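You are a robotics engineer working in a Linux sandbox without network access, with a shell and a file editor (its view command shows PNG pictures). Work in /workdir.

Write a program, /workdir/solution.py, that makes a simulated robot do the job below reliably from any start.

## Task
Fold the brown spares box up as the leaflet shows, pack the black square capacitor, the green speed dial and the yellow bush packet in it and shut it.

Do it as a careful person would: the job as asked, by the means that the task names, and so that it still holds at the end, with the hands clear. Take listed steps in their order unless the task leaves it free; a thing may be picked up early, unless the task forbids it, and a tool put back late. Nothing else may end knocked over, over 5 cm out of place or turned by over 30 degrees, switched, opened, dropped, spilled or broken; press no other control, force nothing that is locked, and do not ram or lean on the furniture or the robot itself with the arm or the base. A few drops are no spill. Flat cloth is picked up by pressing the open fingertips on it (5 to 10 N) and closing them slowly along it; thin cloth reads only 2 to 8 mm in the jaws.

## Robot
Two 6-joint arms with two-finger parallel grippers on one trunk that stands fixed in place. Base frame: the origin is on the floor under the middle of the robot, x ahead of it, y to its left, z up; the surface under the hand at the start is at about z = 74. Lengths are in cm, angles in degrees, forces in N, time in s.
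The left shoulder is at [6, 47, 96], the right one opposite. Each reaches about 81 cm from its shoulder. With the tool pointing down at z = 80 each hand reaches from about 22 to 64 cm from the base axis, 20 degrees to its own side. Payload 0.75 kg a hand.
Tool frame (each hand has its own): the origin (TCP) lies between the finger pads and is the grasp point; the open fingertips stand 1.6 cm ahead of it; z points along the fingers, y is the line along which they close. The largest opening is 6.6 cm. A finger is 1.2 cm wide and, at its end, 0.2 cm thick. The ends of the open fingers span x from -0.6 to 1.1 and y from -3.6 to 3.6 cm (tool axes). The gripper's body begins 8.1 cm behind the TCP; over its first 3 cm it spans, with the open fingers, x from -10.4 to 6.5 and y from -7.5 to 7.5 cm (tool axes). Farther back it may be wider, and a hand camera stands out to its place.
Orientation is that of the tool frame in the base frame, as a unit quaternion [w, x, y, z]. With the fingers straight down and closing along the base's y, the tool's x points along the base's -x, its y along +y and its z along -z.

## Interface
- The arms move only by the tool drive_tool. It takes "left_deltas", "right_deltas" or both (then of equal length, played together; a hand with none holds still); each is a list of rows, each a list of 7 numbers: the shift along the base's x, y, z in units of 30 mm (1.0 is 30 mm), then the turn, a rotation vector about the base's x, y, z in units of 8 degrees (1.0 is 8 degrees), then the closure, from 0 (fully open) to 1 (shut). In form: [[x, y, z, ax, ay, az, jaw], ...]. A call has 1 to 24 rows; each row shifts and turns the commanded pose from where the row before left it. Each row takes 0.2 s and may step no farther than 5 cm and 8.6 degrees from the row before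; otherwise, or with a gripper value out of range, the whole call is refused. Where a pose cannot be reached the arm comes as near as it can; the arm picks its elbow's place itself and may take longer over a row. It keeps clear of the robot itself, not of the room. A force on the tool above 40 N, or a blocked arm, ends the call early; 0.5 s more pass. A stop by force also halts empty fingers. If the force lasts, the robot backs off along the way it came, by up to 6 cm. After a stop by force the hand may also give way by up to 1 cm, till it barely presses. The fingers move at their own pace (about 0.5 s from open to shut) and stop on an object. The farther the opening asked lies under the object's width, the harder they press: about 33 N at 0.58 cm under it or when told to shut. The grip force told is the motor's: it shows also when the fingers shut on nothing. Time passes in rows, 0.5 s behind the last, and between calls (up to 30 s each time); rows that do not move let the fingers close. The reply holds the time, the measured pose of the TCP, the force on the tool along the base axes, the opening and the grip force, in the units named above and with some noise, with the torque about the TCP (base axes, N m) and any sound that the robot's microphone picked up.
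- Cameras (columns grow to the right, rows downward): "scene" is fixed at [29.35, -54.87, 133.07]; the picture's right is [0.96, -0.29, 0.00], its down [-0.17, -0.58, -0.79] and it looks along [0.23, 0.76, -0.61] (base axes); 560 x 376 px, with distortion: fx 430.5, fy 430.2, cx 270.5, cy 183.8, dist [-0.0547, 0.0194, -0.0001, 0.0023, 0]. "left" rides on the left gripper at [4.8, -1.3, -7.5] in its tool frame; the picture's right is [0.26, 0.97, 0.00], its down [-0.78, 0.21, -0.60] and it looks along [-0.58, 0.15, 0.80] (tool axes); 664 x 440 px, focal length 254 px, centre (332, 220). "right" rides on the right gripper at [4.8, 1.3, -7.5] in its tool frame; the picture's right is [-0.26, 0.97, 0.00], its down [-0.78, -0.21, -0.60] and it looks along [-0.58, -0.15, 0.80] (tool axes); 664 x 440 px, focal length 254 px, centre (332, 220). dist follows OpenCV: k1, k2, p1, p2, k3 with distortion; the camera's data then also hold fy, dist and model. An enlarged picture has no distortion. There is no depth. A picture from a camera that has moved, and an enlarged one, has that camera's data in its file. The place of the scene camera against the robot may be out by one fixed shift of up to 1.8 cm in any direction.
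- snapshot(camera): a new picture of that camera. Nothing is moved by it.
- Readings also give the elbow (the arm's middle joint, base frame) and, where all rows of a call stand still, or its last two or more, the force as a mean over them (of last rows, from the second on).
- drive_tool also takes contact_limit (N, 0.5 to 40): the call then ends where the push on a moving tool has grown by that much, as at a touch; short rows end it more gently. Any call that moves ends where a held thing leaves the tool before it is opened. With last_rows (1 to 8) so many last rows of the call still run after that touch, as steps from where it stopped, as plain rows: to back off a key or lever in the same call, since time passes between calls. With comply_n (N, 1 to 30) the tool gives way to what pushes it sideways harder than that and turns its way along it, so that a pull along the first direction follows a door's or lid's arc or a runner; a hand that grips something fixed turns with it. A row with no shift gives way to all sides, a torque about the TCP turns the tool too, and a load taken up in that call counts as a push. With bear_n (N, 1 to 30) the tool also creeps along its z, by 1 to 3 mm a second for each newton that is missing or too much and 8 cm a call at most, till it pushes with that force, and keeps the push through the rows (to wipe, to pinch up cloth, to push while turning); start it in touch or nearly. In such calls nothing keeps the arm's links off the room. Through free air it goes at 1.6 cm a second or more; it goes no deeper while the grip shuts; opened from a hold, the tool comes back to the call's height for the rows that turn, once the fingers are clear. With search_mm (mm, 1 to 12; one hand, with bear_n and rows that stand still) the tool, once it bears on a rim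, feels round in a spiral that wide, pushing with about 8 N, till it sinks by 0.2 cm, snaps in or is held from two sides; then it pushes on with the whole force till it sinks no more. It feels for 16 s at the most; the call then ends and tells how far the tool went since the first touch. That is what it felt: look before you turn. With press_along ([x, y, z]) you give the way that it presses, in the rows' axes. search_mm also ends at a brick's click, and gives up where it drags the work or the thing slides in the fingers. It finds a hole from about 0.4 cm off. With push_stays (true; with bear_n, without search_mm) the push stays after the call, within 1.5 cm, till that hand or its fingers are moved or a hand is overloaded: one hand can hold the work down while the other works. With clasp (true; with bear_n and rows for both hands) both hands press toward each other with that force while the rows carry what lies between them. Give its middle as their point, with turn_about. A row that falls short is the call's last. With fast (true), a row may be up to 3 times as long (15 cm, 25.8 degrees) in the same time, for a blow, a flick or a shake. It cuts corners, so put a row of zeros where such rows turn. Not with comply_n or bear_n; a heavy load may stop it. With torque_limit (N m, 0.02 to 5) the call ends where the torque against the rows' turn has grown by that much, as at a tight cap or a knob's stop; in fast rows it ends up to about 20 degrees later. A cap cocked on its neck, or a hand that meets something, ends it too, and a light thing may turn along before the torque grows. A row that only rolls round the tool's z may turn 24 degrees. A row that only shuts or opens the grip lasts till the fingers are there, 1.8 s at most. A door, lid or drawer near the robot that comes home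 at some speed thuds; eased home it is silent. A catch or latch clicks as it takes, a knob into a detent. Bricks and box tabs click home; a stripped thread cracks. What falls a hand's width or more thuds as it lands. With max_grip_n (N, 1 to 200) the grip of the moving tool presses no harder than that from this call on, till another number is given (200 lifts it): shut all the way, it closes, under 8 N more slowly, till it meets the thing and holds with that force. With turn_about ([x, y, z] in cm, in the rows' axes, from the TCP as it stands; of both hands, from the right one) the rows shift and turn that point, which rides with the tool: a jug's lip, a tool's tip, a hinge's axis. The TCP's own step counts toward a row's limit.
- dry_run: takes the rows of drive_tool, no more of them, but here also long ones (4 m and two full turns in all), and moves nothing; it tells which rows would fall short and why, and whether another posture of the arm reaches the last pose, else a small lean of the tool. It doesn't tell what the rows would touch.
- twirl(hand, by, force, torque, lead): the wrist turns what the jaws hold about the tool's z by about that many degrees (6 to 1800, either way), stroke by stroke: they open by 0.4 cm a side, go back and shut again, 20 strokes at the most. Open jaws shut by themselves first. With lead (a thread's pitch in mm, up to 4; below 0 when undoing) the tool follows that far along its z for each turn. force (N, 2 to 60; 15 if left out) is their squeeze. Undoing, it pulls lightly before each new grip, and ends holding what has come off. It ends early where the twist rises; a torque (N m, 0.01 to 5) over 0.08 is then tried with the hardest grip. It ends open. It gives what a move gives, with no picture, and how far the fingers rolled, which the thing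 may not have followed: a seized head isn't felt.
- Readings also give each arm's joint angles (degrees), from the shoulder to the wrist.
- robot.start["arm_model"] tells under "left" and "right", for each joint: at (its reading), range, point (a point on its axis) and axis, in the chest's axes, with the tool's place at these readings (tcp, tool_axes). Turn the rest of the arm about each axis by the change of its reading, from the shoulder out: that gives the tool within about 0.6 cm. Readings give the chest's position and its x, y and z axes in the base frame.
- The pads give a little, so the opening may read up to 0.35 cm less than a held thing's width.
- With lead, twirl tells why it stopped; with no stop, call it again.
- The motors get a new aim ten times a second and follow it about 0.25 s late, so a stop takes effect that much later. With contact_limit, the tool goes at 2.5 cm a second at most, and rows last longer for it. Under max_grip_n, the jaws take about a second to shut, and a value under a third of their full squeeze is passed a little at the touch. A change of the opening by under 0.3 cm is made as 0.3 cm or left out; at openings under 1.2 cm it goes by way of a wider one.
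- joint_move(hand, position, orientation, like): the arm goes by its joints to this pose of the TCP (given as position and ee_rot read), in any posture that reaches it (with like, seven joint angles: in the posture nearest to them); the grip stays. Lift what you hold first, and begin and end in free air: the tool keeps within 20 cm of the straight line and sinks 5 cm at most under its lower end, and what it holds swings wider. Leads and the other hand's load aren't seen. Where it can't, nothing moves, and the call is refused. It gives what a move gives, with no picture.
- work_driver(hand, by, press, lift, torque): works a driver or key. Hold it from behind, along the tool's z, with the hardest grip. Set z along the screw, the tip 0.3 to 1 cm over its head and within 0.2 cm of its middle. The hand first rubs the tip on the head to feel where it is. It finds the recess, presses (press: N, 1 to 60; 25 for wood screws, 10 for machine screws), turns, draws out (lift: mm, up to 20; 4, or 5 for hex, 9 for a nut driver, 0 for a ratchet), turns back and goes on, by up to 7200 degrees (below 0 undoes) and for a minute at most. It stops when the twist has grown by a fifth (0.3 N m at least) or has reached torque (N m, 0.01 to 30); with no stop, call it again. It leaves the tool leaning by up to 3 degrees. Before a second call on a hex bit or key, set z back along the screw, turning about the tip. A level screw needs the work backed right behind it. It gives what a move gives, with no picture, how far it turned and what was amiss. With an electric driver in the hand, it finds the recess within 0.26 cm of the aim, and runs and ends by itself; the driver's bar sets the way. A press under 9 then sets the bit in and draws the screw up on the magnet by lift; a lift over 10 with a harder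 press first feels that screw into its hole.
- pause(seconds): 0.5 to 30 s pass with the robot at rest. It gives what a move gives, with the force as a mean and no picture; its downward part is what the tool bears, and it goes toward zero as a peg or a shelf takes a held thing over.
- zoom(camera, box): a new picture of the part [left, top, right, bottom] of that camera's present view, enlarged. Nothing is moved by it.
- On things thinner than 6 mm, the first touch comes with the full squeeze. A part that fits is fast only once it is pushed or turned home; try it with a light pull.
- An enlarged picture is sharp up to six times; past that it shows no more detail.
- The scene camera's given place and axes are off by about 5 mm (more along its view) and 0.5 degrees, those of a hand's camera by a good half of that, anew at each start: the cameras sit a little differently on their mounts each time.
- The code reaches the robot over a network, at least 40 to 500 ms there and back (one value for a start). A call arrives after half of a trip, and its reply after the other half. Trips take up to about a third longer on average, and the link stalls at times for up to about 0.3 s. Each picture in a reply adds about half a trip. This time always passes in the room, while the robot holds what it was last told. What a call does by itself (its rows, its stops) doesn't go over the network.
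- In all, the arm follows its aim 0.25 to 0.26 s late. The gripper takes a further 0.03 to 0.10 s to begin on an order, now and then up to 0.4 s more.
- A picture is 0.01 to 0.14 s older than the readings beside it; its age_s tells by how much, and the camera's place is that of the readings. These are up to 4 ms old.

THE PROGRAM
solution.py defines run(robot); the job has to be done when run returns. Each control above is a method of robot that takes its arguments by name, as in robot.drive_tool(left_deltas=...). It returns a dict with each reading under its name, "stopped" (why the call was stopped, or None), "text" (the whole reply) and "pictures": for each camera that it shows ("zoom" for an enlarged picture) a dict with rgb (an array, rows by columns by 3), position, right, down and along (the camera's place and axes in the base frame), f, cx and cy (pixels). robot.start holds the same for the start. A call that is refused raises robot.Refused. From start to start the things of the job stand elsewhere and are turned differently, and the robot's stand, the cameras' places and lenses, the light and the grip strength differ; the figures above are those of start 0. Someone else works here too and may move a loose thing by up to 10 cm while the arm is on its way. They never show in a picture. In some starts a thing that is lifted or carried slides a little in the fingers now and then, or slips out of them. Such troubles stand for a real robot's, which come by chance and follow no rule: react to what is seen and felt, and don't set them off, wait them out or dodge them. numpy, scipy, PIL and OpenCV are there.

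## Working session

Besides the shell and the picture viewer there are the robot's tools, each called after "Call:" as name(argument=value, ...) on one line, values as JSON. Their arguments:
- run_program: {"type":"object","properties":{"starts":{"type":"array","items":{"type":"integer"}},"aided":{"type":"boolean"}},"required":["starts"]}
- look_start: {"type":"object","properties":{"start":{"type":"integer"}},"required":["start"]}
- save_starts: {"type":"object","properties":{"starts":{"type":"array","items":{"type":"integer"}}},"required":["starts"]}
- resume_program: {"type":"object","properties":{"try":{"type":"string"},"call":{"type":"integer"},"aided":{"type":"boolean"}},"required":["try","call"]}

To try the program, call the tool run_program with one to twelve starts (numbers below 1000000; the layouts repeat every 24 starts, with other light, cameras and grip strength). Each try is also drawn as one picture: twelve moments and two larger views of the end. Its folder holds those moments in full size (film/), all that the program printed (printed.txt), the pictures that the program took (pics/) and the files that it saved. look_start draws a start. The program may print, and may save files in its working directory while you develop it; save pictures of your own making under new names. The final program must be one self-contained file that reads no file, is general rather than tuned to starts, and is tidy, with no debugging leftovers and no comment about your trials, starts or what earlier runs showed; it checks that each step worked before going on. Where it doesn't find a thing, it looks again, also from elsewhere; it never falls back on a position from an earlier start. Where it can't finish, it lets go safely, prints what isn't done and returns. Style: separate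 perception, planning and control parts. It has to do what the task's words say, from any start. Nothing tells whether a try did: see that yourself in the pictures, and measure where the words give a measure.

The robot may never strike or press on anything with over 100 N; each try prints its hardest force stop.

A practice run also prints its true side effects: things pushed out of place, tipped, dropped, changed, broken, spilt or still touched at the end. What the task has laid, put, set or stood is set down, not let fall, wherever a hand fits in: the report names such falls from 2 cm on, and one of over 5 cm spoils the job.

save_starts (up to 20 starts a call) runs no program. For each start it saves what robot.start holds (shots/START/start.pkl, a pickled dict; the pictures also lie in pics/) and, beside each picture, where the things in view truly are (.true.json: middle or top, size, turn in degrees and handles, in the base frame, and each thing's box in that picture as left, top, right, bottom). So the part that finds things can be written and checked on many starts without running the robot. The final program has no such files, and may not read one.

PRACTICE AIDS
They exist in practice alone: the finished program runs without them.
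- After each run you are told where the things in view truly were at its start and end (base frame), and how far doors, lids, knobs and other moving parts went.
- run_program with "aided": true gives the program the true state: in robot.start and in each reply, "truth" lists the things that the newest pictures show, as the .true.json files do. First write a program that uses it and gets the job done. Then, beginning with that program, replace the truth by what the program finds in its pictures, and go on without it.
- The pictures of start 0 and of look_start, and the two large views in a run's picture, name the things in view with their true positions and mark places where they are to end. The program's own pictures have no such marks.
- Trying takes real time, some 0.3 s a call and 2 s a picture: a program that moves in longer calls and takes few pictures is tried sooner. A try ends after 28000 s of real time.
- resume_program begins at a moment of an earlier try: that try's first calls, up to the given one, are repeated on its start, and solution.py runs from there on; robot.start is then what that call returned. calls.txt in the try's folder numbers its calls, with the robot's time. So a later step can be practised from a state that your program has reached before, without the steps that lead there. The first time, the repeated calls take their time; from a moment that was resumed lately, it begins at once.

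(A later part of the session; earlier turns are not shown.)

```bash
cd /workdir/dev; cat job.py
```

```text
from contextlib import suppress
from see import *
from ctl import *

# ---------------------------------------------------------------- the job

EMPTY = 0.3     # the jaws read less than this when they hold nothing
# Where the box has to lie for the arms to get at its parts.
FAR_WORK, NEAR_WORK, WALL_WORK, PACKING, LID_WORK = (34.5, 9.5), (41.6, 2), (40.3, 2), (35, -3), (40, -4.5)
EARS = {'far front ear': 140, 'near front ear': 132, 'far back ear': 133, 'near back ear': 131}     # how far each is swept


class Skills:
    """The things that the hands can do to the box. Each ends with the fingertips up in the air."""

    def __init__(self, robot):
        self.hands = Hands(robot)
        self.arms = self.hands.arms
        self.eyes = Eyes(robot, self.arms)
        self.box = Box(38, 10, 0)
        self.locked = False
        self.views, self.items = [], {}

    def travel(self, *stances):
        now = {side: arm.aim for side, arm in self.arms.items()}
        for stance in stances:
            arm = self.arms[stance.side]
            arm.finger, arm.width = stance.finger, stance.ready.width
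        widths = {side: arm.width for side, arm in self.arms.items()}
        for leg in plan_route(now, {stance.side: stance.start for stance in stances}, widths, self.box.rims()):
            self.hands.swing({self.arms[side]: q for side, q in leg.items()})

    def views_from(self, stances):
        self.travel(*stances)
        return [self.eyes.take(stance.side) for stance in stances]

    def look(self, unsure):
        """Stands back and sees how the box is now."""
        for focus, distance in (((-2, 4), 40), ((0, 0), 43), ((0, 12), 43)):
            fit = self.eyes.track(self.views_from(plan_look(self.box, focus, distance)), self.box, unsure)
            if fit.quality > 0.5:
                self.box, self.views = fit.box, fit.views
                return
        raise Trouble('the box is not to be seen')

    def glance(self, stances, unsure=()):
        """Makes sure, from where the hands are, that the box lies as the stances expect."""
        fit = self.eyes.confirm([self.eyes.take(stance.side) for stance in stances], self.box, dict(unsure))
        if fit.shown > 30 and fit.quality < 0.3:
            raise Trouble('the box has moved')
        for stance in stances:
            stance.follow_box(self.box, fit.box)
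        self.box = fit.box

    def arrange(self, spot, planner, *details):
        """The plan for a piece of work. The box is first moved to the spot if it lies badly for it."""
        for _ in range(6):
            if np.linalg.norm(self.box.origin[:2] - spot) < 4 and abs(self.box.yaw) < 9:
                with suppress(Trouble):
                    return planner(self.box, *details)
            (self.carry if self.locked else self.drag)(spot)
            self.look({})
        raise Trouble('the box does not come to lie where the arms get at it')

    def descend(self, points):
        """Takes the tip of each stance over its point, and down to it."""
        arms = {stance: self.arms[stance.side] for stance in points}
        self.hands.play({arms[stance]: arms[stance].rows_along([Step(vec(*point[:2], max(arms[stance].tip[2], point[2])), stance.steps[0].axes),
                                                               Step(point + UP)], 3) for stance, point in points.items()})
        self.hands.settle({arms[stance]: point for stance, point in points.items()})
        return list(arms.values())

    def alight(self, points):
        arms = self.descend({stance: point + UP * 0.8 for stance, point in points.items()})
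        self.hands.land(arms)
        return arms

    def rise(self, *arms):
        self.hands.back_off({arm: UP * max(3, CLEAR_Z - arm.tip[2]) for arm in arms})

    def begin(self, worker, holder, newtons, brace=ZERO):
        """Brings both hands over the box, and has the holder press it on the table."""
        self.travel(worker, holder)
        self.glance((worker, holder))
        held, = self.alight({holder: holder.steps[0].point})
        self.hands.press(held, newtons, brace)
        self.glance((worker,))
        return self.arms[worker.side], held

    def drag(self, spot):
        """Slides the blank toward the spot with both hands."""
        hands, newtons = self.hands, 14
        goal = Box(*spot, self.box.yaw - np.clip(self.box.yaw, -28, 28), self.box.angles)
        stances = plan_drag(self.box, goal)
        self.travel(*stances)
        self.glance(stances)
        arms = self.alight({stance: stance.steps[0].point for stance in stances})
        ends = {arm: goal.at(*self.box.local(arm.tip)) for arm in arms}
        hands.load(arms, newtons)
        downs = {arm: arm.push for arm in arms}
        try:
            for _ in range(4):
                lags = {arm: (end - arm.tip) * vec(1, 1, 0) for arm, end in ends.items()}
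                most = max(map(np.linalg.norm, lags.values()))
                if most < 0.6:
                    break
                hands.bear({arm: [Step(arm.target + lag * 0.1, push=downs[arm] + lag / most * newtons / 2, rows=4),
                                  Step(arm.target + lag, rows=int(most / 0.4) + 2)] for arm, lag in lags.items()}, newtons)
            hands.bear({arm: [Step(push=downs[arm], rows=3)] for arm in arms}, newtons)
        finally:
            self.box = goal.shifted(np.mean([arm.tip - end for arm, end in ends.items()], 0))
        self.rise(*arms)

    def pry(self, fold, stance, newtons):
        """Presses a pad against the panel's cut edge and lifts it by friction."""
        hands, inward = self.hands, self.box.axes @ fold.inward
        arm, = self.alight({stance: self.box.at(*fold.pry_at) - inward * (fold.width + 1.2)})
        start, along = arm.tip, np.cross(UP, inward)
        onward = lambda shift: arm.target + shift - along * 0.6 * ((arm.tip - start) @ along)
        for count in range(6):
            before = arm.tip
            hands.bear({arm: [Step(onward(inward * 0.7), rows=3)]}, 2)
            if count and (arm.tip - before) @ inward < 0.25:
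                break
        for _ in range(3):
            missing = newtons + 2 + arm.force @ inward
            if missing < 2:
                break
            hands.bear({arm: [Step(push=arm.push + inward * missing * 0.8, rows=4)]}, 2)
        floor, angle = arm.tip[2], 0
        for _ in range(12):
            to_crease, before = inward * cosd(angle) - UP * sind(angle), arm.tip
            hands.bear({arm: [Step(onward((inward * sind(angle + 5) + UP * cosd(angle + 5)) * 0.7), rows=4)]}, newtons, to_crease)
            angle = np.degrees(np.arcsin(np.clip((arm.tip[2] - floor) / fold.width, 0, 1)))
            if angle > 50 or (arm.tip - before) @ to_crease > 1.2:
                break
        hands.back_off({arm: -inward * 4 + UP})
        hands.move(arm, Step(vec(*arm.tip[:2], CLEAR_Z + 1)))

    def crease(self, fold, stance, limit, dwell):
        """Folds a lifted panel over to the limit, so far that it springs back to about upright."""
        hands, box = self.hands, self.box
        inward, angle = box.axes @ fold.inward, np.clip(box.angles[fold.name], 25, 75)
        point = lambda a: fold.point(box, fold.crease_at, a)
        step = lambda a: Step(point(a), push=(inward * sind(a) + UP * cosd(a)) * np.interp(a, (angle, 170), (1, 8)))
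        arm, = self.descend({stance: point(angle) - inward * 1.5})
        hands.move(arm, *map(step, np.arange(angle + 5, limit, 7)), step(limit), pace=0.7)
        hands.wait(dwell)
        hands.move(arm, *map(step, np.arange(limit - 10, 85, -10)), Step(point(80) - inward * 1.5, push=ZERO), pace=1)
        self.rise(arm)

    def fold(self, name, spot, limit=None, dwell=0):
        """Lifts a panel off the table and, with a limit, creases it."""
        fold = FOLDS[name]
        worker, holder = self.arrange(spot, plan_fold, fold, limit or 60)
        _, held = self.begin(worker, holder, 23, -6 * self.box.axes @ fold.inward)
        lifted = 17 if limit else 10
        for _ in range(3):
            if self.box.angles[name] < lifted:
                self.pry(fold, worker, 12)
                self.travel(plan_peek(self.box, fold, holder))
                self.glance((worker,), {name: (0, 60)})
                if limit or self.box.angles[name] < lifted:
                    self.travel(worker)
        if limit and self.box.angles[name] >= lifted:
            self.crease(fold, worker, limit, dwell)
            self.box = self.box.folded({name: 0.58 * limit})
        self.rise(held)

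    def fold_ear(self, name, reach):
        """Sweeps an ear of a standing side wall into the box."""
        worker, holder = self.arrange(WALL_WORK, plan_ear, name)
        arm, held = self.begin(worker, holder, 14)
        point = lambda *where: ear_point(self.box, name, *where)
        first = min(self.box.angles[name], 60)
        self.descend({worker: point(first - 40, 5.5)})
        angles = np.linspace(max(first, 0), reach, int(reach - max(first, 0)) // 17 + 1)
        self.hands.follow({arm: [Step(point(a), width=np.interp(a, (0, 50), (OPEN, 3.5))) for a in angles]}, 0.6)
        self.hands.wait(8)
        self.hands.move(arm, *[Step(point(a)) for a in np.arange(reach - 15, 29, -15)], Step(point(20, 5)), pace=1)
        self.box = self.box.folded({name: 85})
        self.rise(arm)
        self.rise(held)

    def nudge(self, name, angle):
        worker, holder = self.arrange(WALL_WORK, plan_nudge, name, angle)
        arm, held = self.begin(worker, holder, 14)
        start, end = (step.point for step in worker.steps)
        self.descend({worker: start})
        self.hands.follow({arm: [Step(point) for point in np.linspace(start, end, 4)[1:]]}, 0.5)
        self.hands.move(arm, Step(start), pace=0.6)
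        self.rise(arm)
        self.rise(held)

    def pull(self):
        """Raises the front wall by the inner wall."""
        hands = self.hands
        worker, holder = self.arrange(WALL_WORK, plan_pull)
        arm, held = self.begin(worker, holder, 22)
        steps, box = worker.steps, self.box
        self.descend({worker: steps[0].point})
        upright = [Step(FOLDS['inner'].point(box, (0, -14.1), a)) for a in np.arange(box.angles['inner'] + 10, 65, 15)]
        hands.follow({arm: upright + [Step(steps[1].point)]}, 0.6)
        hands.move(arm, Step(width=0.0, rows=10), Step(rows=3))
        hands.follow({arm: steps[2:]}, 0.5)
        hands.wait(10)
        hands.move(arm, Step(width=2.0, rows=4), Step(arm.target - box.axes @ Y * 3, width=OPEN), pace=0.6)
        self.box = box.folded({'front': 50, 'top': 2, 'inner': 20})
        self.rise(arm)
        self.rise(held)

    def roll(self):
        """Rolls the inner wall over the ears, clamps it, and presses on the rim till the tabs click."""
        hands = self.hands
        worker, holder, presser = self.arrange(WALL_WORK, plan_roll)
        planned = self.box
        arm, held = self.begin(worker, holder, 15)
        presser.follow_box(planned, self.box)
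        self.descend({worker: worker.steps[0].point})
        clicks = hands.clicks
        hands.follow({arm: worker.steps[1:]}, 0.5)
        arm.finger = -arm.finger
        hands.move(arm, Step(width=0.0, rows=8), Step(rows=4))
        self.box = self.box.folded({'front': 90, 'top': 70, 'inner': 110})
        self.rise(held)
        if hands.clicks < clicks + 2:
            self.travel(presser)
            point = presser.steps[0].point
            hands.settle({held: point + UP * 1.2})
            hands.land([held])
            hands.move(arm, Step(width=0.0, rows=2), max_grip_n=5)
            for newtons in (20, 24, 28, 30):
                hands.press(held, newtons)
                for _ in range(2):
                    if hands.clicks < clicks + 2:
                        hands.move(arm, Step(width=2.5, rows=4), Step(rows=3), max_grip_n=200)
                        hands.move(arm, Step(width=0.0, rows=4), Step(rows=4))
                if hands.clicks >= clicks + 2:
                    break
            hands.back_off({held: UP * 3})
            hands.move(held, Step(presser.ready.point))
        hands.move(arm, Step(width=3.0, rows=5), max_grip_n=200)
        self.rise(arm)
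        self.locked = hands.clicks >= clicks + 2
        if self.locked:
            self.box = self.box.folded({'front': 90, 'top': 81, 'inner': 99, 'near front ear': 90, 'far front ear': 90})

    def carry(self, spot):
        """Takes the tray by its front wall and slides it to the spot."""
        hands, goal = self.hands, Box(*spot, 0, self.box.angles)
        stance = plan_carry(self.box, goal)
        self.travel(stance, resting('left'))
        self.glance((stance,))
        arm, = self.descend({stance: stance.steps[0].point})
        hands.move(arm, Step(width=0.0, rows=8), Step(rows=3))
        end = goal.at(*self.box.local(arm.tip))
        hands.move(arm, Step(end, goal.axes @ self.box.axes.T @ arm.axes), pace=0.8)
        hands.move(arm, Step(arm.target + (end - arm.tip) * vec(1, 1, 0)), Step(width=3.0, rows=5))
        self.box = goal
        self.rise(arm)

    def seek(self, item):
        """Finds the item in the last views of the box, or else from one place after another."""
        views, self.items = self.views, {}
        for spot in ((58, 10), (56, -4), (58, 26), (44, 22), (40, -6), (32, 20), None):
            seen = [find_item(views, each, self.box, vec(50, 10), 34) for each in ITEMS]
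            self.items |= {each.name: each for each in seen if each}
            if item.name in self.items:
                return self.items[item.name]
            with suppress(Trouble):
                views = self.views_from(plan_item_look(self.box, vec(*spot, TABLE_Z))) if spot else []
        return None

    def grasp(self, item):
        """Takes the item up. Returns the stances for its old place and for its place in the box."""
        hands, others = self.hands, [other for other in self.items.values() if other.name != item.name]
        for _ in range(3):
            take, put = plan_pack(self.box, item, others)
            self.travel(take, resting(OTHER[take.side]))
            expected, item = item, find_item([self.eyes.take(take.side)], item, self.box, item.place, 12)
            if item is None:
                raise Trouble('it is not where it was')
            if np.linalg.norm(item.place - expected.place) < 1.5 and abs(wrap(2 * (item.yaw - expected.yaw))) < 30:
                break
        arm, step = self.arms[take.side], take.steps[0]
        point = step.point + item.place - expected.place
        hands.move(arm, Step(width=step.width))
        self.alight({take: point})
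        point[2] = arm.tip[2] + (0.8 if item.foot else 0.3)
        hands.back_off({arm: UP * 1.5})
        hands.settle({arm: point}, 0.2)
        hands.move(arm, Step(width=0.0), Step(rows=8), max_grip_n=item.squeeze)
        hands.move(arm, Step(vec(*point[:2], CLEAR_Z + 1)), pace=1.2)
        take.ready = replace(take.ready, width=0.0)
        return take, put

    def set_down(self, stance):
        """Lowers what the hand holds till it rests, and lets go."""
        arm = self.arms[stance.side]
        if arm.opening > EMPTY:
            self.alight({stance: stance.steps[0].point + UP * 0.8})
        width = min(OPEN, arm.opening + 1.5)
        self.hands.move(arm, Step(width=width, rows=3), Step(rows=3), max_grip_n=200)
        self.rise(arm)

    def pack(self, item):
        take, put = self.grasp(item)
        try:
            if self.arms[take.side].opening > EMPTY:
                self.travel(put)
                self.glance((put,))
        except Trouble:
            self.travel(take)
            self.set_down(take)
            raise
        self.set_down(put)

    def lift_lid(self):
        """Draws the lid up by its flap, so that it stays far enough off the table for a finger to get under it."""
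        hands = self.hands
        worker, holder = self.arrange(LID_WORK, plan_lift)
        arm, held = self.begin(worker, holder, 18)
        self.descend({worker: worker.steps[0].point})
        steps = [replace(step, width=0.0) for step in worker.steps]
        hands.move(arm, Step(width=0.0, rows=8), Step(rows=3))
        hands.follow({arm: steps[1:]}, 0.8)
        hands.wait(8)
        hands.move(arm, *steps[-2:2:-1], Step(width=4.0, rows=5), pace=0.8)
        hands.back_off({arm: -arm.axes[:, 2] * 5})
        self.box = self.box.folded({'back': 22})
        self.rise(held)

    def shut(self):
        """Swings the lid over, tucks its flap in behind the front wall, and presses it home."""
        hands = self.hands
        worker, holder = self.arrange(LID_WORK, plan_shut)
        arm, helper = self.begin(worker, holder, 18)
        self.descend({worker: worker.steps[0].point})
        hands.follow({arm: worker.steps[1:-1]}, 1.0)
        hands.back_off({helper: UP * 1.5})
        hands.move(helper, Step(helper.tip - helper.axes[:, 2] * 5), Step(self.box.at(-10, -14, 12)))
        self.box = self.box.folded({'back': 90, 'lid': on_lid(self.box, arm.tip)[0]})
        tucker = plan_tuck(self.box)
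        self.travel(tucker)
        self.glance((tucker,))
        radius, spin = on_lid(self.box, arm.tip)[1], rotvec(worker.steps[-1].axes @ worker.axes.T)
        closing = lambda angles: [Step(lid_face(self.box, a, radius), rotation(spin * (a - 44) / 46) @ worker.axes) for a in angles]
        hands.follow({arm: closing((52, 60, 60))}, 0.7)
        self.box = self.box.folded({'lid': on_lid(self.box, arm.tip)[0]})
        self.glance((tucker,))
        hands.settle({helper: tucker.steps[0].point})
        hands.follow({arm: closing([way[0] for way in TUCK[1:]]), helper: tucker.steps[1:]}, 0.5)
        hands.move(helper, Step(helper.target - self.box.axes @ Y * 5 + UP * 2), pace=1)
        hands.follow({arm: closing((85, 90))}, 0.5)
        hands.land([arm], 5)
        hands.land([arm], 12)
        hands.wait(12)
        self.box = self.box.folded(dict.fromkeys(('lid', 'flap', 'near wing', 'far wing'), 90))
        self.rise(arm, helper)

    def recover(self):
        """Lets go of whatever the hands touch, and lifts them."""
        for arm in self.arms.values():
            arm.restart()
            if arm.tip[2] < CLEAR_Z - 1:
                try:
                    self.hands.move(arm, Step(width=min(OPEN, arm.opening + 2) if arm.opening > 0.1 else 0.0, rows=5), max_grip_n=200)
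                    self.hands.back_off({arm: UP - arm.axes[:, 2] * 2})
                    self.rise(arm)
                except Trouble as trouble:
                    print(f'The {arm.side} hand did not come free: {trouble}')


class Job(Skills):
    """The order of the work. Each step is tried, looked at, and tried again if it has not worked."""

    def ensure(self, what, done, act, unsure, tries=4):
        for attempt in range(tries):
            if done():
                return
            try:
                act(attempt)
            except Trouble as trouble:
                print(f'While trying to {what}: {trouble}')
                self.recover()
            self.look(unsure)
        if not done():
            raise Trouble(f'could not {what}')

    def find_box(self):
        for guess in ((38, 10), (36, 24), (44, 0), (48, 14)):
            self.box = Box(*guess, 0)
            views = self.views_from(plan_look(self.box, (0, 6), 42))
            box = self.eyes.discover(views, self.box)
            if box is not None:
                self.box = box
                for pair in plan_calibration(box):
                    views += self.views_from(pair)
                box = self.eyes.calibrate(views, box)
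            if box is not None:
                self.box = box
                return self.look({})
        raise Trouble('the flat box is not to be seen')

    def angle_at_least(self, name, least):
        return lambda: self.box.angles[name] >= least

    def raise_side(self, name, spot):
        ears = {ear: (-48, 12) for ear in EARS if PANELS[ear][0] == name}
        self.ensure(f'fold the {name} up', self.angle_at_least(name, 74),
                    lambda attempt: self.fold(name, spot, 152 + 5 * attempt, 10), {name: (0, 110)} | ears)

    def lift_inner_wall(self):
        self.ensure('lift the inner wall', self.angle_at_least('inner', 10), lambda _: self.fold('inner', FAR_WORK), {'inner': (0, 60)})

    def turn_ear_in(self, name):
        self.ensure(f'fold the {name} in', self.angle_at_least(name, 80), lambda attempt: self.fold_ear(name, EARS[name] + 10 * attempt),
                    {PANELS[name][0]: (60, 104), name: (-20, 124)})

    def stand_sides(self, least):
        for name in SIDES:
            for attempt in range(2):
                if self.box.angles[name] < least:
                    self.nudge(name, 97 + 6 * attempt)
                    self.look({name: (64, 104)})

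    def raise_front(self):
        def act(_):
            self.stand_sides(82)
            self.pull()
        self.ensure('raise the front wall', self.angle_at_least('front', 35), act, {'front': (0, 80), 'inner': (0, 70)})

    def lock_front(self):
        def act(_):
            self.stand_sides(85)
            self.roll()
        self.ensure('lock the front wall', lambda: self.locked, act, {}, 1)

    def pack_item(self, item):
        def packed():
            found = self.seek(item)
            return found is not None and self.box.covers(found.place, 1)

        def act(attempt):
            if item.name not in self.items:
                self.carry(np.add(PACKING, (0, 12 * (attempt % 2))))
            elif np.linalg.norm(self.box.origin[:2] - PACKING) > 4 and not attempt:
                self.carry(PACKING)
            else:
                self.pack(self.items[item.name])
        self.ensure(f'pack the {item.name}', packed, act, {}, 7)

    def fold_wing(self, name):
        self.ensure(f'fold the {name} up', self.angle_at_least(name, 87),
                    lambda attempt: self.fold(name, LID_WORK, 170, 4 + 4 * attempt), {name: (0, 115)})

    def fold_flap(self):
        self.ensure('fold the flap up', self.angle_at_least('flap', 55),
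                    lambda attempt: self.fold('flap', LID_WORK, 128 + 6 * attempt), {'flap': (0, 110)})

    def is_shut(self):
        return self.box.angles['back'] > 78 and self.box.angles['back'] + self.box.angles['lid'] > 174

    def close_lid(self):
        self.ensure('lift the lid', self.angle_at_least('back', 13), lambda _: self.lift_lid(), {'back': (0, 60), 'lid': (0, 30)})
        self.ensure('shut the lid', self.is_shut, lambda _: self.shut(), {'back': (10, 94), 'lid': (0, 100)}, 1)

    def steps(self):
        return [self.find_box, lambda: self.raise_side('far side', FAR_WORK), self.lift_inner_wall,
                lambda: self.raise_side('near side', NEAR_WORK), *[lambda ear=ear: self.turn_ear_in(ear) for ear in EARS],
                self.raise_front, self.lock_front, *[lambda item=item: self.pack_item(item) for item in ITEMS],
                lambda: self.fold_wing('far wing'), lambda: self.fold_wing('near wing'), self.fold_flap, self.close_lid]
```

```bash
cd /workdir/dev; cat geom.py ctl.py
```

```text
from dataclasses import dataclass, replace
import numpy as np
from scipy.spatial.transform import Rotation


class Trouble(Exception):
    """A step could not be carried out."""


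# ---------------------------------------------------------------- geometry

X, Y, UP = np.eye(3)
ZERO = np.zeros(3)
TABLE_Z = 74.0


def vec(*values):
    return np.array(values, float)


def unit(v):
    return np.asarray(v, float) / np.linalg.norm(v)


def rotation(rotvec):
    return Rotation.from_rotvec(rotvec).as_matrix()


def rotvec(matrix):
    return Rotation.from_matrix(matrix).as_rotvec()


def turn(axis, degrees):
    return rotation(unit(axis) * np.radians(degrees))


def _about_z(a):
    c, s = np.cos(a), np.sin(a)
    return np.array([[c, -s, 0], [s, c, 0], [0, 0, 1]])


def _about_y(a):
    c, s = np.cos(a), np.sin(a)
    return np.array([[c, 0, s], [0, 1, 0], [-s, 0, c]])


def frame(z, y):
    """The axes whose z is given and whose y is as near as can be to the given one."""
    z = unit(z)
    y = unit(np.asarray(y, float) - z * (z @ y))
    return np.column_stack([np.cross(y, z), y, z])


def sind(degrees):
    return np.sin(np.radians(degrees))


def cosd(degrees):
    return np.cos(np.radians(degrees))


def wrap(degrees):
    return (degrees + 180) % 360 - 180


# ---------------------------------------------------------------- the box
# Box frame: origin on the table under the middle of the base, y toward the lid, z up.

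CARD = 0.3
HALF = 8.15
WALL = 5.3
EAR_Y = 7.82
WING_X = 7.7
FLAP_Y = 28.76


def _strip(x0, y0, x1, y1):
    return [(-x0, y0), (x0, y0), (x1, y1), (-x1, y1)]


def _panels():
    """name: (parent, a point of its crease, the crease's axis, outline when flat)"""
    inner = [(7.84, -14.14), (7.5, -18.95), (6.2, -18.95), (6.1, -19.25), (3.0, -19.25), (2.9, -18.95)]
    panels = {
        'base': (None, (0, 0), X, _strip(HALF, -HALF, HALF, HALF)),
        'front': ('base', (0, -HALF), -X, _strip(8.28, -HALF, 8.28, -13.47)),
        'top': ('front', (0, -13.47), -X, _strip(7.84, -13.47, 7.84, -14.14)),
        'inner': ('top', (0, -14.14), -X, inner + [(-x, y) for x, y in inner[::-1]]),
        'back': ('base', (0, HALF), X, _strip(HALF, HALF, HALF, 13.46)),
        'lid': ('back', (0, 13.46), X, _strip(WING_X, 13.46, WING_X, FLAP_Y)),
        'flap': ('lid', (0, FLAP_Y), X, _strip(7.2, FLAP_Y, 6.05, 33.25)),
    }
    ear = [(8.44, EAR_Y), (13.21, EAR_Y), (13.21, 11.6), (12.2, 13.7), (8.44, 13.7)]
    wing = [(7.7, 14.2), (8.45, 14.3), (9.35, 14.8), (10.3, 15.85), (11.05, 17.15), (12.1, 18.95),
            (12.15, 26.4), (7.7, 27.95)]
    for end, s in (('near', -1), ('far', 1)):
        side = [(s * HALF, -EAR_Y), (s * 13.4, -EAR_Y), (s * 13.4, EAR_Y), (s * HALF, EAR_Y)]
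        panels[end + ' side'] = ('base', (s * HALF, 0), -s * Y, side)
        panels[end + ' front ear'] = (end + ' side', (0, -EAR_Y), -X, [(s * x, -y) for x, y in ear])
        panels[end + ' back ear'] = (end + ' side', (0, EAR_Y), X, [(s * x, y) for x, y in ear])
        panels[end + ' wing'] = ('lid', (s * WING_X, 0), -s * Y, [(s * x, y) for x, y in wing])
    return panels


PANELS = _panels()
CREASES = list(PANELS)[1:]
SIDES = ('far side', 'near side')
WALLS = ('front', 'top', 'inner')


def panel_poses(angles):
    """For each panel the turn and shift that take it from the flat blank to where these creases put it."""
    poses = {}
    for name, (parent, point, axis, _) in PANELS.items():
        if parent is None:
            poses[name] = (np.eye(3), ZERO)
            continue
        pivot = vec(*point, CARD / 2)
        own = turn(axis, angles.get(name, 0.0))
        R, t = poses[parent]
        poses[name] = (R @ own, R @ (pivot - own @ pivot) + t)
    return poses


class Box:
    """Where the box lies and how far each crease is folded."""

    def __init__(self, x, y, yaw, angles=None):
        self.origin, self.yaw, self.axes = vec(x, y, TABLE_Z), yaw, turn(UP, yaw)
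        self.angles = dict.fromkeys(CREASES, 0.0) | (angles or {})

    def at(self, x, y, z=0.0):
        return self.origin + self.axes @ vec(x, y, z)

    def local(self, point):
        return self.axes.T @ (point - self.origin)

    def folded(self, angles):
        return Box(*self.origin[:2], self.yaw, self.angles | angles)

    def shifted(self, shift):
        return Box(*(self.origin + shift)[:2], self.yaw, self.angles)

    def covers(self, point, margin=0.0):
        """Whether the point is over the base, and by this margin within its walls."""
        return np.abs(self.local(point)[:2]).max() < HALF - margin

    def rims(self, without=()):
        """Points along the edges of all that stands up from the table."""
        points = [vec(0, 0, -50)[None]]
        for name, (R, t) in panel_poses(self.angles).items():
            corners = np.array([R @ vec(x, y, CARD / 2) + t for x, y in PANELS[name][3]])
            if name not in without and corners[:, 2].max() > 1.0:
                points += [np.linspace(a, b, int(np.linalg.norm(b - a)) + 2)
                           for a, b in zip(corners, np.roll(corners, -1, 0))]
        return np.vstack(points) @ self.axes.T + self.origin


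@dataclass
class Item:
    """A thing to pack: a block to grip, perhaps on a round foot; the squeeze that it bears; and where it was seen."""
    name: str
    colour: str
    size: tuple
    foot: float
    squeeze: float
    place: np.ndarray = None
    yaw: float = 0.0

    def parts(self):
        """The corners of its convex parts."""
        length, width, height = self.size
        parts = [[(x * length / 2, y * width / 2, z) for z in (height, 0) for x, y in ((1, 1), (-1, 1), (-1, -1), (1, -1))]]
        if self.foot:
            parts.append([(self.foot * cosd(a), self.foot * sind(a), z) for z in (0.4, 0) for a in range(0, 360, 24)])
        return [np.array(part) @ _about_z(np.radians(self.yaw)).T + self.place for part in parts]


ITEMS = (Item('black square capacitor', 'black', (4.7, 2.9, 1.9), 0.0, 14),
         Item('green speed dial', 'green', (3.7, 0.9, 1.9), 2.0, 14),
         Item('yellow bush packet', 'yellow', (5.0, 3.2, 1.8), 0.0, 7))


# ---------------------------------------------------------------- the arms

SHOULDER = {'left': vec(6, 47, 96), 'right': vec(6, -47, 96)}
JOINT_SIGN = {'left': vec(-1, 1, 1, -1, 1, -1), 'right': np.ones(6)}
JOINT_LOW = vec(-175, -104, 2, -175, -105, -175)
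JOINT_HIGH = vec(175, 70, 178, 175, 126, 175)
UPPER_ARM, FOREARM, HAND = vec(6, 0, 30), 30.0, 20.0
OTHER = {'left': 'right', 'right': 'left'}
CAMERA = {'left': vec(4.8, -1.3, -7.5), 'right': vec(4.8, 1.3, -7.5)}
OPEN = 6.6


@dataclass
class Step:
    """Where the working fingertip is to go; what is left out stays as it is."""
    point: np.ndarray = None
    axes: np.ndarray = None
    width: float = None
    push: np.ndarray = None
    rows: int = 1


def fingertip(finger, width):
    """The tip of one pad (finger 1 or -1), or the point between the two (0), in the tool frame."""
    return vec(0.25, finger * width / 2, 1.6)


def gripper_balls(side, width):
    """The gripper, but for its fingertips, as balls (x, y, z, radius) in the tool frame."""
    balls = [(0.1, s * (width / 2 + 0.7 * r), z, r) for s in (1, -1) for z, r in ((-4, 1.2), (-7, 1.8))]
    balls += [(-0.3, y, -9.8, 2.2) for y in (-5.5, -2.75, 0, 2.75, 5.5)]
    balls += [(0, 0, z, 3.5) for z in (-13, -16.5, -20)]
    balls += [(-8, 0, -11.7, 2.9), (-4.5, 0, -12.5, 2.3), (4.8, CAMERA[side][1], -8.3, 2.0)]
    return np.array(balls)


def finger_balls(width):
    return np.array([(0.25 + a * x, s * (width / 2 + r), z, r) for s in (1, -1) for a in (1, -1)
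                     for x, z, r in ((0.4, 1.1, 0.3), (0.9, -0.6, 0.5), (1.3, -2.4, 0.8), (1.6, -4.0, 1.1))])


def chain(side, joints):
    """Tool position and axes, and the axis and a point of each joint."""
    q = np.radians(joints) * JOINT_SIGN[side]
    shoulder = SHOULDER[side]
    R1 = _about_z(q[0])
    R2 = R1 @ _about_y(q[1])
    R3 = R2 @ _about_y(q[2])
    R4 = R3 @ _about_z(q[3])
    R5 = R4 @ _about_y(q[4])
    R6 = R5 @ _about_z(q[5])
    elbow = shoulder + R2 @ UPPER_ARM
    wrist = elbow + R3[:, 2] * FOREARM
    axes = np.array([UP, R1[:, 1], R1[:, 1], R3[:, 2], R4[:, 1], R5[:, 2]]) * JOINT_SIGN[side][:, None]
    return wrist + R6[:, 2] * HAND, R6, axes, np.array([shoulder, shoulder, elbow, wrist, wrist, wrist])


def forward(side, joints):
    return chain(side, joints)[:2]


def jacobian(side, joints, point=ZERO):
    p, R, axes, pivots = chain(side, joints)
    return np.vstack([np.cross(axes, p + R @ point - pivots).T, axes.T])


def inverse(side, p, R):
    """Joint angles for a tool pose, elbow up; None where it is out of reach."""
    w = p - R[:, 2] * HAND - SHOULDER[side]
    upper, offset = np.linalg.norm(UPPER_ARM), np.arctan2(UPPER_ARM[0], UPPER_ARM[2])
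    c = (w @ w - upper ** 2 - FOREARM ** 2) / (2 * upper * FOREARM)
    if abs(c) > 1:
        return None
    bend, waist = np.arccos(c), np.arctan2(w[1], w[0])
    lift = np.arctan2(np.hypot(w[0], w[1]), w[2]) - np.arctan2(FOREARM * np.sin(bend), upper + FOREARM * c)
    M = (_about_z(waist) @ _about_y(lift + bend)).T @ R
    q = [waist, lift - offset, bend + offset, np.arctan2(M[1, 2], M[0, 2]), np.arccos(np.clip(M[2, 2], -1, 1)),
         np.arctan2(M[2, 1], -M[2, 0])]
    return np.degrees(q) * JOINT_SIGN[side]
import re
from dataclasses import dataclass, replace
from geom import *

# ---------------------------------------------------------------- control

JOINT_PLAY = vec(0.15, 0.6, 0.4, 0.12, 0.2, 0.12)      # degrees by which friction holds each joint back
JOINT_STIFFNESS = vec(70, 265, 280, 25, 100, 20)       # N m per radian


class Arm:
    """One soft arm. Its command leads the pose aimed at by the joints' play and by the push that is wanted."""

    def __init__(self, side, reply):
        self.side = side
        self.finger = 0
        self.error = np.zeros(6)       # by how many degrees each joint is truly beyond its reading
        self.read(reply)
        self.width = min(OPEN, self.opening)
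        self.restart()

    def read(self, reply):
        side = self.side
        w, x, y, z = reply[side + '_ee_rot']
        position, axes = vec(*reply[side + '_position']), Rotation.from_quat([x, y, z, w]).as_matrix()
        self.force = vec(*reply[side + '_wrist_force'])
        self.opening = reply[side + '_width']
        q = np.delete(vec(*reply[side + '_joint angles']), 2)
        weights = vec(1, 1, 1, 5, 5, 5)
        for _ in range(2):
            p, R = forward(side, q)
            J = jacobian(side, q) * weights[:, None]
            rest = np.r_[position - p, rotvec(axes @ R.T)] * weights
            q = q + np.degrees(np.linalg.solve(J.T @ J + 0.5 * np.eye(6), J.T @ rest))
        self.joints = q + self.error

    def correct(self, change):
        """Takes in that the joints are this much farther from their readings."""
        self.error, self.joints = self.error + change, self.joints + change
        self.aim, self.command = self.aim + change, self.command + change

    @property
    def axes(self):
        return forward(self.side, self.joints)[1]

    @property
    def offset(self):
        return fingertip(self.finger, self.width)

    @property
    def tip(self):
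        p, R = forward(self.side, self.joints)
        return p + R @ self.offset

    @property
    def target(self):
        p, R = forward(self.side, self.aim)
        return p + R @ self.offset

    def restart(self):
        """After a stop the robot's command is the measured pose."""
        self.aim, self.command = self.joints.copy(), self.joints.copy()
        self.lead, self.travel, self.push = np.zeros(6), np.zeros(6), ZERO

    def resync(self):
        """In free air the command is the measured pose plus the play of each joint's last way."""
        lead = np.clip(self.command - self.joints, -JOINT_PLAY, JOINT_PLAY)
        self.lead = np.where(np.abs(self.travel) > 0.6, np.sign(self.travel) * JOINT_PLAY, lead)
        self.aim, self.command, self.push = self.joints.copy(), self.joints + self.lead, ZERO

    def row(self, shift=ZERO, spin=ZERO):
        return [*map(float, shift / 3), *map(float, spin / 8), float(np.clip(1 - self.width / OPEN, 0, 1))]

    def rows_to_joints(self, q):
        change = q - self.aim
        self.lead = np.clip(self.lead + 25 * change, -JOINT_PLAY, JOINT_PLAY)
        self.travel = np.where(self.travel * change > 0, self.travel + change, change)
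        torque = jacobian(self.side, q, self.offset)[:3].T @ self.push / 100
        p0, R0 = forward(self.side, self.command - self.error)
        self.aim, self.command = q, q + self.lead + np.degrees(torque / JOINT_STIFFNESS)
        p1, R1 = forward(self.side, self.command - self.error)
        shift, spin = p1 - p0, np.degrees(rotvec(R1 @ R0.T))
        count = int(max(1, np.ceil(np.linalg.norm(shift) / 4.9), np.ceil(np.linalg.norm(spin) / 8.5)))
        return [self.row(shift / count, spin / count)] * count

    def rows_along(self, steps, pace=1.0):
        """Rows that take the working tip through these steps in straight lines, at most pace cm a row."""
        rows, before = [], dict(vars(self))
        self.travel = np.zeros(6)
        for step in steps:
            p0, R0, width0, push0 = self.target, forward(self.side, self.aim)[1], self.width, self.push
            p1 = p0 if step.point is None else step.point
            spin = ZERO if step.axes is None else rotvec(step.axes @ R0.T)
            width1 = width0 if step.width is None else step.width
            push1 = push0 if step.push is None else step.push
            count = int(max(step.rows, np.ceil(np.linalg.norm(p1 - p0) / pace), np.ceil(np.linalg.norm(spin) / 0.12)))
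            for share in np.arange(1, count + 1) / count:
                self.width, self.push = width0 + (width1 - width0) * share, push0 + (push1 - push0) * share
                axes = rotation(spin * share) @ R0
                q = inverse(self.side, p0 + (p1 - p0) * share - axes @ self.offset, axes)
                if q is None or np.abs(q - self.aim).max() > 60:
                    vars(self).update(before)
                    raise Trouble(f'the {self.side} hand cannot reach {np.round(p1, 1)}')
                rows += self.rows_to_joints(q)
        return rows

    def rows_relaxing(self, leaving):
        """Rows that take the strain off a tip in contact, but for that along the way by which it will leave."""
        lag, axes = self.tip - self.target, forward(self.side, self.aim)[1]
        q = inverse(self.side, self.tip - leaving * (lag @ leaving) - axes @ self.offset, axes)
        self.aim, self.push = self.aim if q is None else q, ZERO
        return self.rows_to_joints(self.aim) + [self.row()]

    def rows_swinging(self, goal, count):
        """Rows that go by the joints, so that no wrist joint runs into its stop."""
        start = self.aim
        self.travel, self.push = np.zeros(6), ZERO
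        return [row for share in np.arange(1, count + 1) / count for row in self.rows_to_joints(start + (goal - start) * share)]

    def swing_length(self, goal):
        poses = [forward(self.side, q) for q in np.linspace(self.aim, goal, 9)]
        return int(8 * max(max(np.linalg.norm(b[0] - a[0]) / 4.0, np.linalg.norm(rotvec(b[1] @ a[1].T)) / 0.135)
                           for a, b in zip(poses, poses[1:]))) + 2


class Hands:
    """Drives the two arms."""

    def __init__(self, robot):
        self.robot = robot
        self.reply = robot.start
        self.clicks = 0
        self.arms = {side: Arm(side, robot.start) for side in SHOULDER}

    def note(self, reply):
        self.reply = reply
        self.clicks += sum(line.count('click') for line in reply['text'].splitlines() if 'heard' in line)
        for arm in self.arms.values():
            arm.read(reply)

    def wait(self, seconds):
        if seconds:
            self.note(self.robot.pause(seconds=seconds))

    def play(self, rows, **options):
        """Plays the rows of one or both arms."""
        count = max(map(len, rows.values()))
        rows = {arm: own + [arm.row()] * (count - len(own)) for arm, own in rows.items()}
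        for first in range(0, count, 24):
            deltas = {arm.side + '_deltas': own[first:first + 24] for arm, own in rows.items()}
            try:
                self.note(self.robot.drive_tool(**deltas, **options))
                stopped = self.reply['stopped']
                if any(float(cm) > 1.5 or float(degrees) > 8 for cm, degrees in
                       re.findall(r'short by ([\d.]+) cm and ([\d.]+) degrees', self.reply['text'])):
                    stopped = 'an arm fell short of its goal'
            except self.robot.Refused as refusal:
                stopped = str(refusal)
            if stopped:
                for arm in rows:
                    arm.restart()
                if 'held thing' in stopped:
                    return
                raise Trouble(stopped)

    def move(self, arm, *steps, pace=2.5, **options):
        self.play({arm: arm.rows_along(steps, pace)}, **options)

    def follow(self, paths, pace):
        """Takes each arm through its steps one by one, and makes up for the height by which friction leaves the tip off."""
        bias = dict.fromkeys(paths, 0.0)
        for steps in zip(*paths.values()):
            self.play({arm: arm.rows_along([replace(step, point=step.point + UP * bias[arm])], pace) for arm, step in zip(paths, steps)})
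            for arm, step in zip(paths, steps):
                bias[arm] = np.clip(bias[arm] + 0.8 * (step.point[2] - arm.tip[2]), -1.5, 1.5)

    def settle(self, points, tolerance=0.35):
        """In free air: goes on toward each arm's point till the readings say that it is there."""
        for _ in range(3):
            self.play({arm: arm.rows_along([Step(point, push=ZERO)], 2.5) for arm, point in points.items()})
            for arm in points:
                arm.resync()
            points = {arm: point for arm, point in points.items() if np.linalg.norm(arm.tip - point) > tolerance}
            if not points:
                break

    def swing(self, goals):
        """In free air: takes the arms by their joints to these angles, in step with each other."""
        count = max(arm.swing_length(q) for arm, q in goals.items())
        self.play({arm: arm.rows_swinging(q, count) for arm, q in goals.items()})
        for arm in goals:
            arm.resync()

    def bear(self, steps, newtons, along=-UP, **options):
        """Goes through each arm's steps while the robot itself keeps the tools pressing."""
        self.play({arm: arm.rows_along(own) for arm, own in steps.items()},
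                  bear_n=float(newtons), press_along=list(map(float, along)), **options)

    def land(self, arms, newtons=3):
        """Lets the fingertips sink from just above a surface till they rest there."""
        sinking = arms
        for count in range(5):
            before = {arm: arm.tip[2] for arm in sinking}
            self.bear({arm: [Step(rows=5)] for arm in sinking}, newtons)
            sinking = [arm for arm in sinking if before[arm] - arm.tip[2] > 0.1]
            if not sinking:
                break
        for arm in arms:
            arm.aim, arm.command = arm.joints.copy(), arm.joints + arm.lead

    def load(self, arms, newtons):
        """Builds up a downward push by stages, since how much of it arrives depends on the posture."""
        for _ in range(3):
            steps = {arm: Step(push=arm.push - UP * 0.4 * (newtons - arm.force[2]), rows=2) for arm in arms if arm.force[2] < newtons - 4}
            if steps:
                self.play({arm: arm.rows_along([step]) for arm, step in steps.items()})

    def press(self, arm, newtons, brace=ZERO):
        """Presses down with a tip that has landed, and keeps pressing."""
        self.load([arm], newtons)
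        self.bear({arm: [Step(push=arm.push + brace, rows=6)]}, newtons, push_stays=True)

    def back_off(self, shifts):
        """Leaves contacts in which the robot has shifted the command, and finds the command again."""
        before = {arm: arm.joints for arm in shifts}
        self.play({arm: arm.rows_relaxing(unit(shift)) + arm.rows_along([Step(arm.target + shift)], 1.5)
                   for arm, shift in shifts.items()})
        for arm in shifts:
            arm.travel, arm.command = arm.joints - before[arm], arm.joints + arm.lead
            arm.resync()
```

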